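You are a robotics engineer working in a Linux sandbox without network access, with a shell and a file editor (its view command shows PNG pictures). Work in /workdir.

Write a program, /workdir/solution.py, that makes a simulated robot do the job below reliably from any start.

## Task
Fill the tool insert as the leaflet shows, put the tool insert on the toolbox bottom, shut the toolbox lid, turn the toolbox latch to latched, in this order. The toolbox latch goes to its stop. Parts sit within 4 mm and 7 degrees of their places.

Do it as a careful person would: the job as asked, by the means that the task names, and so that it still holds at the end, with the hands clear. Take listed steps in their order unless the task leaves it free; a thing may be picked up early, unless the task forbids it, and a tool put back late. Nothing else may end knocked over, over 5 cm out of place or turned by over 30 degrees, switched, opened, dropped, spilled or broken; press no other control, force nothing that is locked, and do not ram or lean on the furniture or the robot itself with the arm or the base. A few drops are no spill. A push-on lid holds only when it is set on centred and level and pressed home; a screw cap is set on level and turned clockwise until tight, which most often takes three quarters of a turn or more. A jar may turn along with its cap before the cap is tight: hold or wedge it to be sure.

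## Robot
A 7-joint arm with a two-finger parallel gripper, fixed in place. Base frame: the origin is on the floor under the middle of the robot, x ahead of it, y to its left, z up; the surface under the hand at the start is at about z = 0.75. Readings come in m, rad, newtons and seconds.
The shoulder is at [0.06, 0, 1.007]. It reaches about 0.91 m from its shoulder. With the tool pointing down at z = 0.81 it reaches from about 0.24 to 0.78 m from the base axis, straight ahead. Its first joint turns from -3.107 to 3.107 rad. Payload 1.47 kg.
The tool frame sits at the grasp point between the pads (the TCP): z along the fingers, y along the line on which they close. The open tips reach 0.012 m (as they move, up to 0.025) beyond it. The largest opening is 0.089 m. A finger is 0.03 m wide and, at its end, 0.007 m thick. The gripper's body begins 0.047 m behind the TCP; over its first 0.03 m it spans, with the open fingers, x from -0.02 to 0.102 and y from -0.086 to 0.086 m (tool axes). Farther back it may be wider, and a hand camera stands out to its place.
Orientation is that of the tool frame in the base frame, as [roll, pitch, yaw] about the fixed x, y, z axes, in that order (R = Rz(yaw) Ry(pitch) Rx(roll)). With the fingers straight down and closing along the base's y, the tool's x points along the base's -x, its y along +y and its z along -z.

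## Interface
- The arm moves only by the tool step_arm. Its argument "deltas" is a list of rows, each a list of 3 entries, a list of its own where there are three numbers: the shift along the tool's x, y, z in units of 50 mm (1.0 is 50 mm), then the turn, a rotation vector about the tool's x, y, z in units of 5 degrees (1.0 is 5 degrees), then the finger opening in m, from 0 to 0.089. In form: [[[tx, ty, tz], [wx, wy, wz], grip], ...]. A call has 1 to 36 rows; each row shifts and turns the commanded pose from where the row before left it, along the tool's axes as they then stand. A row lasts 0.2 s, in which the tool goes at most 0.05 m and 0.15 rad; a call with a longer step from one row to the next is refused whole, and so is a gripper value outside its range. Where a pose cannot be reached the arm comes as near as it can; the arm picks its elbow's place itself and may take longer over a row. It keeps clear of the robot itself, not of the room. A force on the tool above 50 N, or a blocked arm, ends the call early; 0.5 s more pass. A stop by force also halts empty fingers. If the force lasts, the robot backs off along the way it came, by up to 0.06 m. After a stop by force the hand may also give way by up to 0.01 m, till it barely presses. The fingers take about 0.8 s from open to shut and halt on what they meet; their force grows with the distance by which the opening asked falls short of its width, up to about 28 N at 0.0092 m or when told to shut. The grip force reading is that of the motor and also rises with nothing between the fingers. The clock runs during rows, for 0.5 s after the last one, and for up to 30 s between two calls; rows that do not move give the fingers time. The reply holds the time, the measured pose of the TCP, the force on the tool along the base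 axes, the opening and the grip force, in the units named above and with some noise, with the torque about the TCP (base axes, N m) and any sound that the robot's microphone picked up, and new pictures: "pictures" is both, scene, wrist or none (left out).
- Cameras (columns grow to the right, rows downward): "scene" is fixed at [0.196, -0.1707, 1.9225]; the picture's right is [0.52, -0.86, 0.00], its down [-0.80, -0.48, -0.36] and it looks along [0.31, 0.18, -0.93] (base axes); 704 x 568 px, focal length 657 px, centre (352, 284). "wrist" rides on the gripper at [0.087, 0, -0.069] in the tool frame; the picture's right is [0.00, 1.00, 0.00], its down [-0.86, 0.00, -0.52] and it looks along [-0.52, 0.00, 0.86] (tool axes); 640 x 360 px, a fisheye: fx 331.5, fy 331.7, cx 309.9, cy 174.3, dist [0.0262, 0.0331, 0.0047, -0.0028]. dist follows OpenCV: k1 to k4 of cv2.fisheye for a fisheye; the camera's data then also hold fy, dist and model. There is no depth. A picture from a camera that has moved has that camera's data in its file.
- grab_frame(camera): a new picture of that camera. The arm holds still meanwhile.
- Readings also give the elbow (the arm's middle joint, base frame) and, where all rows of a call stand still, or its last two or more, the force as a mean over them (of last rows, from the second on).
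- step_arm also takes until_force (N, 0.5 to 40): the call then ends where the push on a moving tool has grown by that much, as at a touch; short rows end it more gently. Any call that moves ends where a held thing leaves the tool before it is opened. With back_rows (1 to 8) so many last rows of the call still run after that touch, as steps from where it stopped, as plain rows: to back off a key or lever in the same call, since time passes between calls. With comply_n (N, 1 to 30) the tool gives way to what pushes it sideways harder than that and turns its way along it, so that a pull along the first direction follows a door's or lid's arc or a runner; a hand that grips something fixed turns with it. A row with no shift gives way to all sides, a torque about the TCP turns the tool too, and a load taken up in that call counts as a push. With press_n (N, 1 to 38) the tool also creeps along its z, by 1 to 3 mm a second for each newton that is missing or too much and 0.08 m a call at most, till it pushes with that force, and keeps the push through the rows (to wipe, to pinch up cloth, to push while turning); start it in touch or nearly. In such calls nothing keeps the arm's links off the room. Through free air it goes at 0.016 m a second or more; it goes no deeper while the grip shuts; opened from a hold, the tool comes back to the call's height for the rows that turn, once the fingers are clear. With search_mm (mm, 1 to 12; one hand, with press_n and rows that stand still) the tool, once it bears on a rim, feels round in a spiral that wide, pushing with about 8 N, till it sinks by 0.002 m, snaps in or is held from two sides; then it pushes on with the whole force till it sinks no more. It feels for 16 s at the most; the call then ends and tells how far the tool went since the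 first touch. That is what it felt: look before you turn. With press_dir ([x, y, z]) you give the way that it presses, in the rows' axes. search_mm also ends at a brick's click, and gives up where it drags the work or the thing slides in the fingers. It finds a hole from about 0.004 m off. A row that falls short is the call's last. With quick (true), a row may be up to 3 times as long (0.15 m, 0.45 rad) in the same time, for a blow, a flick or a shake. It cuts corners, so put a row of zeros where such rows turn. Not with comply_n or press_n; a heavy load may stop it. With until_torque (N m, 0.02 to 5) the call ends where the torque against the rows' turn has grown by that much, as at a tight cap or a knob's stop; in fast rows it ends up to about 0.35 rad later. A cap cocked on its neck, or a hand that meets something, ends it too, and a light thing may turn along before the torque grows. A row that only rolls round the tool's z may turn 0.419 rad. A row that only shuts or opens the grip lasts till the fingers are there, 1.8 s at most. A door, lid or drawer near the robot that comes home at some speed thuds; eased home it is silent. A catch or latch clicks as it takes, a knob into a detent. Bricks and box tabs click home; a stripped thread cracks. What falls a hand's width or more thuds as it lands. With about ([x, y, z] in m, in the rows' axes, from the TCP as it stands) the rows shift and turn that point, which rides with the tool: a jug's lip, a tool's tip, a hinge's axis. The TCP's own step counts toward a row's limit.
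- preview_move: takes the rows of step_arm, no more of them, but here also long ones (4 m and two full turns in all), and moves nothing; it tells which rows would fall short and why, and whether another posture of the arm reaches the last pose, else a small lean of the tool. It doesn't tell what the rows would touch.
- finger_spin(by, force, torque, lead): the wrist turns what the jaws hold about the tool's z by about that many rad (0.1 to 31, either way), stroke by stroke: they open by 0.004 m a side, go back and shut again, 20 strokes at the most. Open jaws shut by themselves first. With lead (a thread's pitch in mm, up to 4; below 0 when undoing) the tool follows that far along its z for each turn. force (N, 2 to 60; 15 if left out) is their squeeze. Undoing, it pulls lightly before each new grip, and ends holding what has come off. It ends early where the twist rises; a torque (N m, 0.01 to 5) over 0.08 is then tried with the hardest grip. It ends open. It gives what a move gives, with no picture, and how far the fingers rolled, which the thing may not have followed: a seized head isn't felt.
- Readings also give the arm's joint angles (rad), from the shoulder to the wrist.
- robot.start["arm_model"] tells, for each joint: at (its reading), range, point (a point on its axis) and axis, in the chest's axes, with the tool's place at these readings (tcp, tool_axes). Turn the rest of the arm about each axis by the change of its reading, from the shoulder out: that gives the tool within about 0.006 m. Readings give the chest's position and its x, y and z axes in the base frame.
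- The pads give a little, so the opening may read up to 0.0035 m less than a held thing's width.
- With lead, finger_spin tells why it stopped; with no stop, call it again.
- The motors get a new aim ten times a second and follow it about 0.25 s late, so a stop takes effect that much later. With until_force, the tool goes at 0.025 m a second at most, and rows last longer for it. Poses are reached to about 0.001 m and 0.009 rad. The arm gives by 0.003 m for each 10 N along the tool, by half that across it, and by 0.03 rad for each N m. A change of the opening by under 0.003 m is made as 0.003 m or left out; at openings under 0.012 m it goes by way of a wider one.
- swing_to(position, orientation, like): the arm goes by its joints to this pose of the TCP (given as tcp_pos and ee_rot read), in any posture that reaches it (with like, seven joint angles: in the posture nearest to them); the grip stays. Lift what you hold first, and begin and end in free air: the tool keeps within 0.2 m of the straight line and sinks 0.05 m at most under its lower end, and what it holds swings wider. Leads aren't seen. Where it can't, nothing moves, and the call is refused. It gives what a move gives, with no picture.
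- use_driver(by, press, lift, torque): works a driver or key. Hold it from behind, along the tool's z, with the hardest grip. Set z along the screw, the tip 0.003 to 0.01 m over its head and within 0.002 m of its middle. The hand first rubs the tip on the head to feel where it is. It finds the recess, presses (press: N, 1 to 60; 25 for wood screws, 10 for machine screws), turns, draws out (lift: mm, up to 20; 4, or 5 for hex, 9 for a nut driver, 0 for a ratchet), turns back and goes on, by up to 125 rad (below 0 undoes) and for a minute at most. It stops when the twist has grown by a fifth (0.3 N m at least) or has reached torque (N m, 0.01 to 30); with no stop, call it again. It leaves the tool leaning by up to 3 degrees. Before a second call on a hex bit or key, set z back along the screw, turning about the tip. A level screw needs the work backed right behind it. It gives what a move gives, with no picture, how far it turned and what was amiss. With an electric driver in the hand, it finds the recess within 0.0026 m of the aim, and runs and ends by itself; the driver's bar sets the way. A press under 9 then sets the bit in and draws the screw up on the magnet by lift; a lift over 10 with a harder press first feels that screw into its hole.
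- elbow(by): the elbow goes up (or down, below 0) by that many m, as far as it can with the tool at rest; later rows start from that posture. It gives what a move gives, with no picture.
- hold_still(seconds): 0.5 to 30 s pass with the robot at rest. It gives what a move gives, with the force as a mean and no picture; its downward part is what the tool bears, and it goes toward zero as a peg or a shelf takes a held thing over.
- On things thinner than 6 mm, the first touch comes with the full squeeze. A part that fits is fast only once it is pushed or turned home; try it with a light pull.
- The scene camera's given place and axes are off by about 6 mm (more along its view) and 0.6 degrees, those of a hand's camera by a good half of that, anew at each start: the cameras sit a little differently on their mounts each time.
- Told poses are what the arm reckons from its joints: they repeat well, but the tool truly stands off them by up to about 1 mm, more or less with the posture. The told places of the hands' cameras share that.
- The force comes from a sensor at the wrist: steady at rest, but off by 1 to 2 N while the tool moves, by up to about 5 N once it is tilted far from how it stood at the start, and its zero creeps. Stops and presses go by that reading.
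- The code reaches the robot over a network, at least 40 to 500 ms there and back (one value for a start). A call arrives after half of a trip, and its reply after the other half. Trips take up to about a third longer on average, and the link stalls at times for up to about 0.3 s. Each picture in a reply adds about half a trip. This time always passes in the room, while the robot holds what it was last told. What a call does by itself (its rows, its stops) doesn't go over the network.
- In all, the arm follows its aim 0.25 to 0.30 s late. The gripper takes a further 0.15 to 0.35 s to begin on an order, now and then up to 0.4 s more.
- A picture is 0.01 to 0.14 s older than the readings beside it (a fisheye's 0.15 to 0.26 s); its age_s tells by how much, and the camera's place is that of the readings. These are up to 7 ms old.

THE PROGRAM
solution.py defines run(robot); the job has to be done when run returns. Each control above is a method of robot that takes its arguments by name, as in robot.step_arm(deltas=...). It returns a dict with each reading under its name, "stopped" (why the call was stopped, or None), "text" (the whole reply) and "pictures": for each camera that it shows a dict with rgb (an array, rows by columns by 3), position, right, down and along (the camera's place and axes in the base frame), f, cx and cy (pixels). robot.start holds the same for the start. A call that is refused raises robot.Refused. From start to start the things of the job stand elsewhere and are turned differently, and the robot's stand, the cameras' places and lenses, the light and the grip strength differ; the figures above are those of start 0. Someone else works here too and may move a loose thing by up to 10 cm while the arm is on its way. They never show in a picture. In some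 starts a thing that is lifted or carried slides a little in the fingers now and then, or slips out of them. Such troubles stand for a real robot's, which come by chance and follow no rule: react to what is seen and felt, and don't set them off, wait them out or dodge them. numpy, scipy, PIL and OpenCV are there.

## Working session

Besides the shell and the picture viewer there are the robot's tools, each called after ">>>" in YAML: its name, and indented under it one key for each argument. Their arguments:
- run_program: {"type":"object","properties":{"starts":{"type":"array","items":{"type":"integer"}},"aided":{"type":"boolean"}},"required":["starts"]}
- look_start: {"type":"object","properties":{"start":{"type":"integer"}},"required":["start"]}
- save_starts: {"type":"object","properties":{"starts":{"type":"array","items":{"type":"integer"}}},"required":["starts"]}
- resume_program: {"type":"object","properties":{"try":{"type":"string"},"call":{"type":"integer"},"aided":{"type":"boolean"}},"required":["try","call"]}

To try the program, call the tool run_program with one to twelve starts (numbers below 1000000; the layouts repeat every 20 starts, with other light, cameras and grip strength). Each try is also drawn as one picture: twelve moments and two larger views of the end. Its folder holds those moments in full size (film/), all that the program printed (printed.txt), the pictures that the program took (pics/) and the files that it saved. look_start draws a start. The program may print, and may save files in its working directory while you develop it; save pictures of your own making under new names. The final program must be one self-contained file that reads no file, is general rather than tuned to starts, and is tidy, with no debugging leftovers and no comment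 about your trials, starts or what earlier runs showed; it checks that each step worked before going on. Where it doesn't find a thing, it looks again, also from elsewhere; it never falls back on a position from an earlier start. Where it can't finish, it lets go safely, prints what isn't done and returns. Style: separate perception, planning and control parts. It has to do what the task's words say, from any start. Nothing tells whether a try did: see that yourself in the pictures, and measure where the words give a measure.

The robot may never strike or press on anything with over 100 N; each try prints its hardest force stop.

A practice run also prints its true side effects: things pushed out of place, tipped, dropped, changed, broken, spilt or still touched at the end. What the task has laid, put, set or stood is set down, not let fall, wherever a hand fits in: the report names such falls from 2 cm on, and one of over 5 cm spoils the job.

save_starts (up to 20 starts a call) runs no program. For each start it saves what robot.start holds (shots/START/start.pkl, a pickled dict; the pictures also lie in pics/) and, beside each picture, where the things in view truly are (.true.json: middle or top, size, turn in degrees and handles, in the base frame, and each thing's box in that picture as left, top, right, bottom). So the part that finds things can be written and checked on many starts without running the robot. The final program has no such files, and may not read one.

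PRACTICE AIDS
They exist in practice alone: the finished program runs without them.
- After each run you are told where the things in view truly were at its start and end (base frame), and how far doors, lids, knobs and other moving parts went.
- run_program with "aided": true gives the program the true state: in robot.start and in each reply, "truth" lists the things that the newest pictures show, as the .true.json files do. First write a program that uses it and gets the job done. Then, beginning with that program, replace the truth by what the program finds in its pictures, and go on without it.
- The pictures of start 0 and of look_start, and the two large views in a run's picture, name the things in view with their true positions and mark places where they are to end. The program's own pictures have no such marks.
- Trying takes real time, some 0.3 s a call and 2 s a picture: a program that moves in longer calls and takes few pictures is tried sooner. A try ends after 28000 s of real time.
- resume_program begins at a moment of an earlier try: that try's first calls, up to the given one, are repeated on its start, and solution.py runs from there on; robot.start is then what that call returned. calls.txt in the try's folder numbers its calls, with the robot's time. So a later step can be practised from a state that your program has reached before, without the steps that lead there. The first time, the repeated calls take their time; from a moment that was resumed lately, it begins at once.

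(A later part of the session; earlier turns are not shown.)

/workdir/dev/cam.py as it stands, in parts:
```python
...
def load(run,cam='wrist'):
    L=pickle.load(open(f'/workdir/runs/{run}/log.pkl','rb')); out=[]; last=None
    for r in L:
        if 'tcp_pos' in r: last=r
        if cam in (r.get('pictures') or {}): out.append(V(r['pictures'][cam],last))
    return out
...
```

```bash
cd /workdir; ls runs; grep -v '#' runs/01[23]*/p.txt; head -30 runs/012*/p.txt | cut -c1-220
```

```text
002_start10
003_start10
004_start9
005_start9
006_start9
007_start9
008_start9
009_start9
010_start9
011_start9
012_start17
012_start2
runs/012_start17/p.txt:real s 199
runs/012_start2/p.txt:no view lying
runs/012_start2/p.txt:no view lying
runs/012_start2/p.txt:real s 203
==> runs/012_start17/p.txt <==
   #0 start 0  t 0.0 [441.9, -207.7, 1113.6] F [0.0, 0.0, 0.0] g 88.8 0.1 q [-0.76, -0.14, 0.24, 1.77, 0.03, 1.51, 2.62] PIC  
   #1 swing 0  t 3.8 [511.9, 260.8, 1115.8] F [0.3, -0.5, -0.1] g 88.8 0.0 q [0.5, -0.25, 0.02, 2.09, 0.01, 0.76, -0.0]   
   #2 step_ 1  t 4.7 [512.2, 260.5, 1116.0] F [0.16, -0.47, -0.11] g 88.8 0.1 q [0.5, -0.25, 0.02, 2.09, 0.01, 0.76, -0.0] PIC  
   #3 swing 0  t 7.1 [580.5, -44.1, 1115.8] F [0.0, -0.6, -0.2] g 88.8 0.1 q [-0.09, -0.25, 0.0, 2.09, 0.0, 0.76, 0.0]   
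   #4 step_ 1  t 8.8 [580.2, -46.5, 1115.8] F [0.02, -0.46, -0.24] g 88.8 0.1 q [-0.09, -0.25, -0.0, 2.09, 0.0, 0.76, -0.01] PIC  
   #5 swing 0  t 10.5 [459.3, -336.9, 1115.5] F [0.4, -0.3, 0.0] g 88.8 0.0 q [-0.68, -0.25, -0.02, 2.09, -0.0, 0.76, -0.0]   
   #6 step_ 1  t 11.3 [459.9, -336.1, 1116.6] F [0.22, -0.35, -0.31] g 88.8 0.1 q [-0.68, -0.25, -0.02, 2.08, -0.01, 0.76, 0.0] PIC  
   #7 swing 0  t 13.7 [239.8, -490.7, 1116.3] F [0.4, -0.1, -0.3] g 88.8 0.0 q [-1.21, -0.25, -0.01, 2.08, 0.0, 0.77, -0.0]   
   #8 step_ 1  t 15.4 [238.5, -490.9, 1116.3] F [0.24, -0.51, -0.13] g 88.8 0.0 q [-1.22, -0.25, -0.01, 2.08, -0.0, 0.77, 0.0] PIC  
   #9 swing 0  t 18.6 [521.2, -2.9, 846.4] F [0.3, -0.2, 0.2] g 88.8 0.1 q [0.03, 0.18, 0.07, 2.2, -0.37, 0.85, 1.99]   
   #10 step_ 1  t 19.5 [521.4, -3.2, 847.1] F [0.36, -0.34, -0.15] g 88.8 0.1 q [0.02, 0.18, 0.07, 2.2, -0.36, 0.85, 1.99] PIC  
   #11 swing 0  t 22.6 [507.4, -16.6, 846.5] F [0.3, -0.1, -0.1] g 88.8 0.2 q [-0.15, -0.01, 0.12, 2.54, -0.02, 0.36, 0.05]   
   #12 step_ 1  t 23.5 [507.4, -16.4, 846.5] F [0.34, -0.18, -0.09] g 88.8 0.0 q [-0.15, -0.01, 0.12, 2.54, -0.02, 0.36, 0.06] PIC  
   #13 swing 0  t 24.6 [507.2, -16.4, 870.6] F [0.1, -0.6, -0.1] g 88.8 0.1 q [-0.15, -0.07, 0.12, 2.52, -0.0, 0.43, 0.04]   
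   #14 swing 0  t 28.7 [534.2, -17.7, 870.1] F [0.2, -0.3, -0.3] g 88.8 0.0 q [-0.78, 0.45, 0.84, 1.87, -0.32, 1.24, -2.87]   
   #15 swing 0  t 29.7 [534.4, -17.7, 846.3] F [0.2, -0.5, -0.2] g 88.8 0.2 q [-0.76, 0.49, 0.82, 1.89, -0.35, 1.19, -2.85]   
   #16 step_ 1  t 30.6 [534.3, -18.0, 846.6] F [0.25, -0.64, -0.15] g 88.8 0.1 q [-0.76, 0.49, 0.82, 1.9, -0.35, 1.19, -2.85] PIC  
   #17 swing 0  t 31.6 [534.8, -18.9, 869.8] F [0.3, -0.3, -0.2] g 88.8 0.1 q [-0.78, 0.45, 0.84, 1.87, -0.32, 1.24, -2.87]   
   #18 swing 0  t 33.6 [520.4, -30.7, 870.5] F [0.1, -0.3, 0.2] g 88.8 0.1 q [-0.19, 0.12, 0.03, 2.2, 0.34, 0.88, -1.89]   
   #19 swing 0  t 34.5 [520.0, -30.4, 846.8] F [0.1, -0.5, -0.1] g 88.8 0.1 q [-0.2, 0.17, 0.03, 2.22, 0.35, 0.82, -1.92]   
   #20 step_ 1  t 35.4 [520.0, -30.5, 846.9] F [0.12, -0.5, 0.07] g 88.8 0.1 q [-0.2, 0.17, 0.03, 2.22, 0.35, 0.82, -1.92] PIC  
   #21 swing 0  t 37.3 [423.1, -208.6, 826.1] F [0.5, -0.4, 0.0] g 88.8 0.1 q [-0.48, 0.01, -0.18, 2.56, 1.05, 0.55, -1.99]   
   #22 step_ 1  t 38.2 [424.2, -208.6, 826.1] F [0.42, -0.37, -0.1] g 88.8 0.2 q [-0.48, 0.01, -0.18, 2.56, 1.05, 0.55, -1.99] PIC  
   #23 swing 0  t 39.3 [424.8, -208.8, 839.6] F [0.2, -0.2, -0.3] g 88.8 0.0 q [-0.48, -0.03, -0.18, 2.56, 0.99, 0.56, -1.92]   
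   #24 swing 0  t 45.2 [494.0, -177.0, 840.2] F [0.7, 0.1, -0.1] g 88.8 0.0 q [-0.21, 0.48, -0.03, 1.78, -0.32, 1.34, 2.63]   
   #25 swing 0  t 46.1 [494.4, -177.1, 826.1] F [0.1, -0.5, 0.0] g 88.8 0.1 q [-0.24, 0.5, 0.01, 1.78, -0.34, 1.32, 2.65]   
   #26 step_ 1  t 47.0 [494.3, -177.3, 825.7] F [0.12, -0.34, -0.02] g 88.8 0.1 q [-0.24, 0.51, 0.01, 1.78, -0.34, 1.32, 2.65] PIC  
   #27 swing 0  t 51.9 [460.3, -192.7, 836.7] F [0.5, -0.1, -0.4] g 88.8 0.0 q [-0.48, 0.12, 0.04, 2.31, -0.0, 0.71, -0.86]   
   #28 step_ 1  t 52.8 [460.3, -192.8, 836.6] F [0.42, -0.29, -0.38] g 88.8 0.1 q [-0.48, 0.12, 0.03, 2.31, -0.0, 0.71, -0.86] PIC  
   #29 swing 0  t 55.5 [459.6, -194.1, 836.3] F [0.3, -0.5, 0.2] g 88.8 0.1 q [-0.37, 0.11, -0.08, 2.32, 0.02, 0.71, 0.69]   

==> runs/012_start2/p.txt <==
   #0 start 0  t 0.0 [379.7, -96.5, 1211.3] F [0.0, 0.0, 0.0] g 88.8 0.1 q [-1.78, -0.74, 0.76, 1.64, 0.55, 2.02, 2.23] PIC  
   #1 swing 0  t 3.5 [512.1, 261.3, 1115.6] F [0.1, -0.3, 0.0] g 88.8 0.1 q [0.52, -0.25, 0.0, 2.09, 0.0, 0.76, -0.0]   
   #2 step_ 1  t 4.3 [512.2, 260.8, 1115.9] F [0.03, -0.29, -0.09] g 88.8 0.1 q [0.52, -0.25, 0.0, 2.09, 0.0, 0.76, -0.0] PIC  
   #3 swing 0  t 6.0 [579.6, -46.8, 1116.2] F [-0.1, -0.4, 0.3] g 88.8 0.1 q [-0.08, -0.25, -0.01, 2.09, -0.01, 0.76, 0.0]   
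   #4 step_ 1  t 6.9 [579.7, -45.5, 1116.1] F [-0.09, -0.37, 0.17] g 88.8 0.1 q [-0.08, -0.25, -0.01, 2.09, -0.01, 0.76, 0.0] PIC  
   #5 swing 0  t 8.4 [458.8, -336.7, 1115.9] F [-0.4, -0.1, 0.3] g 88.8 0.1 q [-0.67, -0.25, -0.03, 2.08, -0.0, 0.77, 0.0]   
   #6 step_ 1  t 9.3 [460.2, -335.9, 1116.1] F [-0.11, -0.4, 0.34] g 88.8 0.0 q [-0.67, -0.25, -0.03, 2.08, -0.01, 0.77, 0.01] PIC  
   #7 swing 0  t 11.6 [239.8, -490.8, 1116.0] F [0.1, -0.3, 0.3] g 88.8 0.1 q [-1.22, -0.25, 0.0, 2.08, -0.0, 0.76, 0.0]   
   #8 step_ 1  t 13.2 [238.0, -490.7, 1116.0] F [0.08, -0.26, 0.33] g 88.8 0.0 q [-1.22, -0.25, -0.0, 2.09, 0.0, 0.76, -0.0] PIC  
   #9 swing 0  t 16.2 [526.8, 92.0, 846.4] F [-0.1, 0.0, -0.1] g 88.8 0.1 q [0.08, 0.18, 0.03, 2.21, 0.37, 0.76, -1.74]   
   #10 step_ 1  t 17.1 [526.8, 91.8, 847.0] F [-0.01, 0.13, -0.13] g 88.8 0.1 q [0.08, 0.18, 0.03, 2.21, 0.37, 0.76, -1.74] PIC  
   #11 swing 0  t 19.2 [540.3, 104.9, 846.7] F [0.2, 0.2, 0.0] g 88.8 0.1 q [-0.16, 0.44, 0.4, 1.83, -0.12, 1.17, -2.86]   
   #12 step_ 1  t 20.1 [540.4, 104.9, 846.8] F [0.12, 0.31, -0.01] g 88.8 0.0 q [-0.16, 0.44, 0.4, 1.83, -0.12, 1.17, -2.85] PIC  
   #13 swing 0  t 21.1 [539.8, 104.4, 870.4] F [0.2, 0.1, -0.1] g 88.8 0.0 q [-0.17, 0.4, 0.41, 1.81, -0.1, 1.22, -2.86]   
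   #14 swing 0  t 25.5 [513.6, 104.3, 870.4] F [0.0, -0.1, 0.0] g 88.8 0.0 q [0.12, -0.01, 0.12, 2.45, -0.14, 0.45, 0.36]   
   #15 swing 0  t 26.5 [513.8, 104.5, 847.1] F [-0.1, -0.2, 0.1] g 88.8 0.1 q [0.11, 0.04, 0.12, 2.47, -0.18, 0.38, 0.39]   
   #16 step_ 1  t 27.4 [513.7, 104.6, 847.1] F [-0.09, -0.19, 0.07] g 88.8 0.0 q [0.11, 0.04, 0.12, 2.47, -0.18, 0.38, 0.39] PIC  
   #17 swing 0  t 30.2 [527.1, 117.7, 846.6] F [0.1, -0.4, 0.2] g 88.8 0.1 q [0.34, 0.26, -0.0, 2.08, -0.31, 0.92, 2.12]   
   #18 step_ 1  t 31.0 [527.3, 117.8, 846.9] F [0.09, -0.17, 0.26] g 88.8 0.1 q [0.34, 0.26, -0.0, 2.08, -0.31, 0.92, 2.12] PIC  
   #19 swing 0  t 36.2 [463.2, -180.1, 826.0] F [-0.1, -0.4, 0.1] g 88.8 0.0 q [-0.39, 0.04, 0.06, 2.57, 1.46, 0.14, -1.7]   
   #20 step_ 1  t 37.1 [463.6, -180.1, 826.3] F [-0.16, -0.48, 0.13] g 88.8 0.1 q [-0.39, 0.04, 0.06, 2.57, 1.46, 0.14, -1.7] PIC  
   #21 swing 0  t 43.1 [540.2, -183.7, 826.1] F [0.2, 0.5, 0.3] g 88.8 0.0 q [-0.15, 0.76, -0.22, 1.37, -0.0, 1.55, 2.84]   
   #22 step_ 1  t 43.9 [540.3, -183.7, 825.9] F [0.26, 0.46, 0.23] g 88.8 0.1 q [-0.15, 0.76, -0.22, 1.37, -0.0, 1.55, 2.84] PIC  
   #23 swing 0  t 48.4 [502.6, -182.4, 837.1] F [-0.1, -0.1, -0.1] g 88.8 0.2 q [-0.44, 0.21, 0.05, 2.18, -0.02, 0.75, -0.33]   
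   #24 step_ 1  t 49.3 [502.6, -182.0, 836.1] F [0.04, -0.08, 0.07] g 88.8 0.1 q [-0.44, 0.22, 0.05, 2.18, -0.02, 0.74, -0.33] PIC  
   #25 swing 0  t 51.9 [501.6, -182.7, 836.4] F [0.2, 0.1, 0.2] g 88.8 0.0 q [-0.35, 0.21, -0.05, 2.18, 0.02, 0.74, 1.22]   
   #26 step_ 1  t 52.8 [501.7, -182.7, 836.3] F [0.13, 0.09, 0.19] g 88.8 0.1 q [-0.35, 0.21, -0.04, 2.18, 0.02, 0.74, 1.22] PIC  
   #27 swing 0  t 57.2 [502.0, -181.1, 836.1] F [-0.1, 0.0, 0.1] g 88.8 0.0 q [-0.4, 0.21, 0.01, 2.19, -0.0, 0.74, -1.91]   
   #28 step_ 1  t 58.0 [502.0, -181.1, 836.0] F [-0.06, -0.1, 0.03] g 88.8 0.0 q [-0.4, 0.21, 0.01, 2.19, -0.0, 0.74, -1.9] PIC  
   #29 swing 0  t 64.1 [497.2, -276.1, 821.2] F [0.3, 0.4, 0.2] g 88.8 0.1 q [-0.4, 0.71, -0.06, 1.46, -0.23, 1.46, 2.7]   
```

```bash
cd /workdir; cat > dev/data.py <<'EOF'
import pickle,glob,os,cv2,numpy as np
def load_log(run):
    d='/workdir/runs/'+run; L=pickle.load(open(d+'/log.pkl','rb'))
    n=sum('wrist' in e['r']['pictures'] for e in L)
    files=sorted(glob.glob(d+'/pics/*_wrist.png'),key=lambda f:int(os.path.basename(f).split('_')[0]))
    files=files[len(files)-n:]; k=0; T={}
    for i,e in enumerate(L):
        e['i']=i
        for t in e['r'].get('truth',[]) or []: T[t['name']]=t
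        e['truth']=dict(T)
        if 'wrist' in e['r']['pictures']: e['file']=files[k]; k+=1
    return L
def pic(e):
    p=dict(e['r']['pictures']['wrist']); p['rgb']=cv2.imread(e['file'])[...,::-1].copy(); return p
def gam(im,g=0.7):
    f=im.astype(np.float32); f/=np.percentile(f,99.5); return (255*np.clip(f,0,1)**g).astype(np.uint8)
def save(name,rgb): cv2.imwrite('/workdir/v/'+name+'.png',np.ascontiguousarray(rgb[...,::-1]))
def grid(ims,cols):
    h=max(i.shape[0] for i in ims);w=max(i.shape[1] for i in ims)
    ims=[cv2.copyMakeBorder(i,0,h-i.shape[0],0,w-i.shape[1],0) for i in ims]
    while len(ims)%cols: ims.append(ims[0]*0)
    return np.vstack([np.hstack(ims[i:i+cols]) for i in range(0,len(ims),cols)])
EOF
cd dev; python - <<'EOF'
from data import *
L=load_log('012_start2')
E=[e for e in L if 'file' in e]
print([(e['i'],e['tag'][:8]) for e in E])
save('a',grid([pic(e)['rgb'] for e in E if e['tag'] in('survey','cal','lying')],3))
L=load_log('012_start17')
E=[e for e in L if 'file' in e]
D=[e for e in E if 'driver' in e['tag'] or 'tester' in e['tag']]
save('b',grid([pic(D[i])['rgb'] for i in (0,3,4,5,8,9,10,13,14,15,18,19)],3))
EOF
```

```text
[(0, ''), (2, 'survey'), (4, 'survey'), (6, 'survey'), (8, 'survey'), (10, 'cal'), (12, 'cal'), (16, 'cal'), (18, 'cal'), (20, 'big cros'), (22, 'big cros'), (24, 'big cros'), (26, 'big cros'), (28, 'big cros'), (30, 'slim fla'), (32, 'slim fla'), (34, 'slim fla'), (36, 'slim fla'), (38, 'slim fla'), (40, 'slim cro'), (42, 'slim cro'), (44, 'slim cro'), (46, 'slim cro'), (48, 'slim cro'), (50, 'mains te'), (52, 'mains te'), (54, 'mains te'), (56, 'mains te'), (58, 'mains te'), (60, 'board'), (62, 'board'), (64, 'board'), (66, 'board'), (68, 'lying'), (72, 'box'), (74, 'box'), (76, 'box')]
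```

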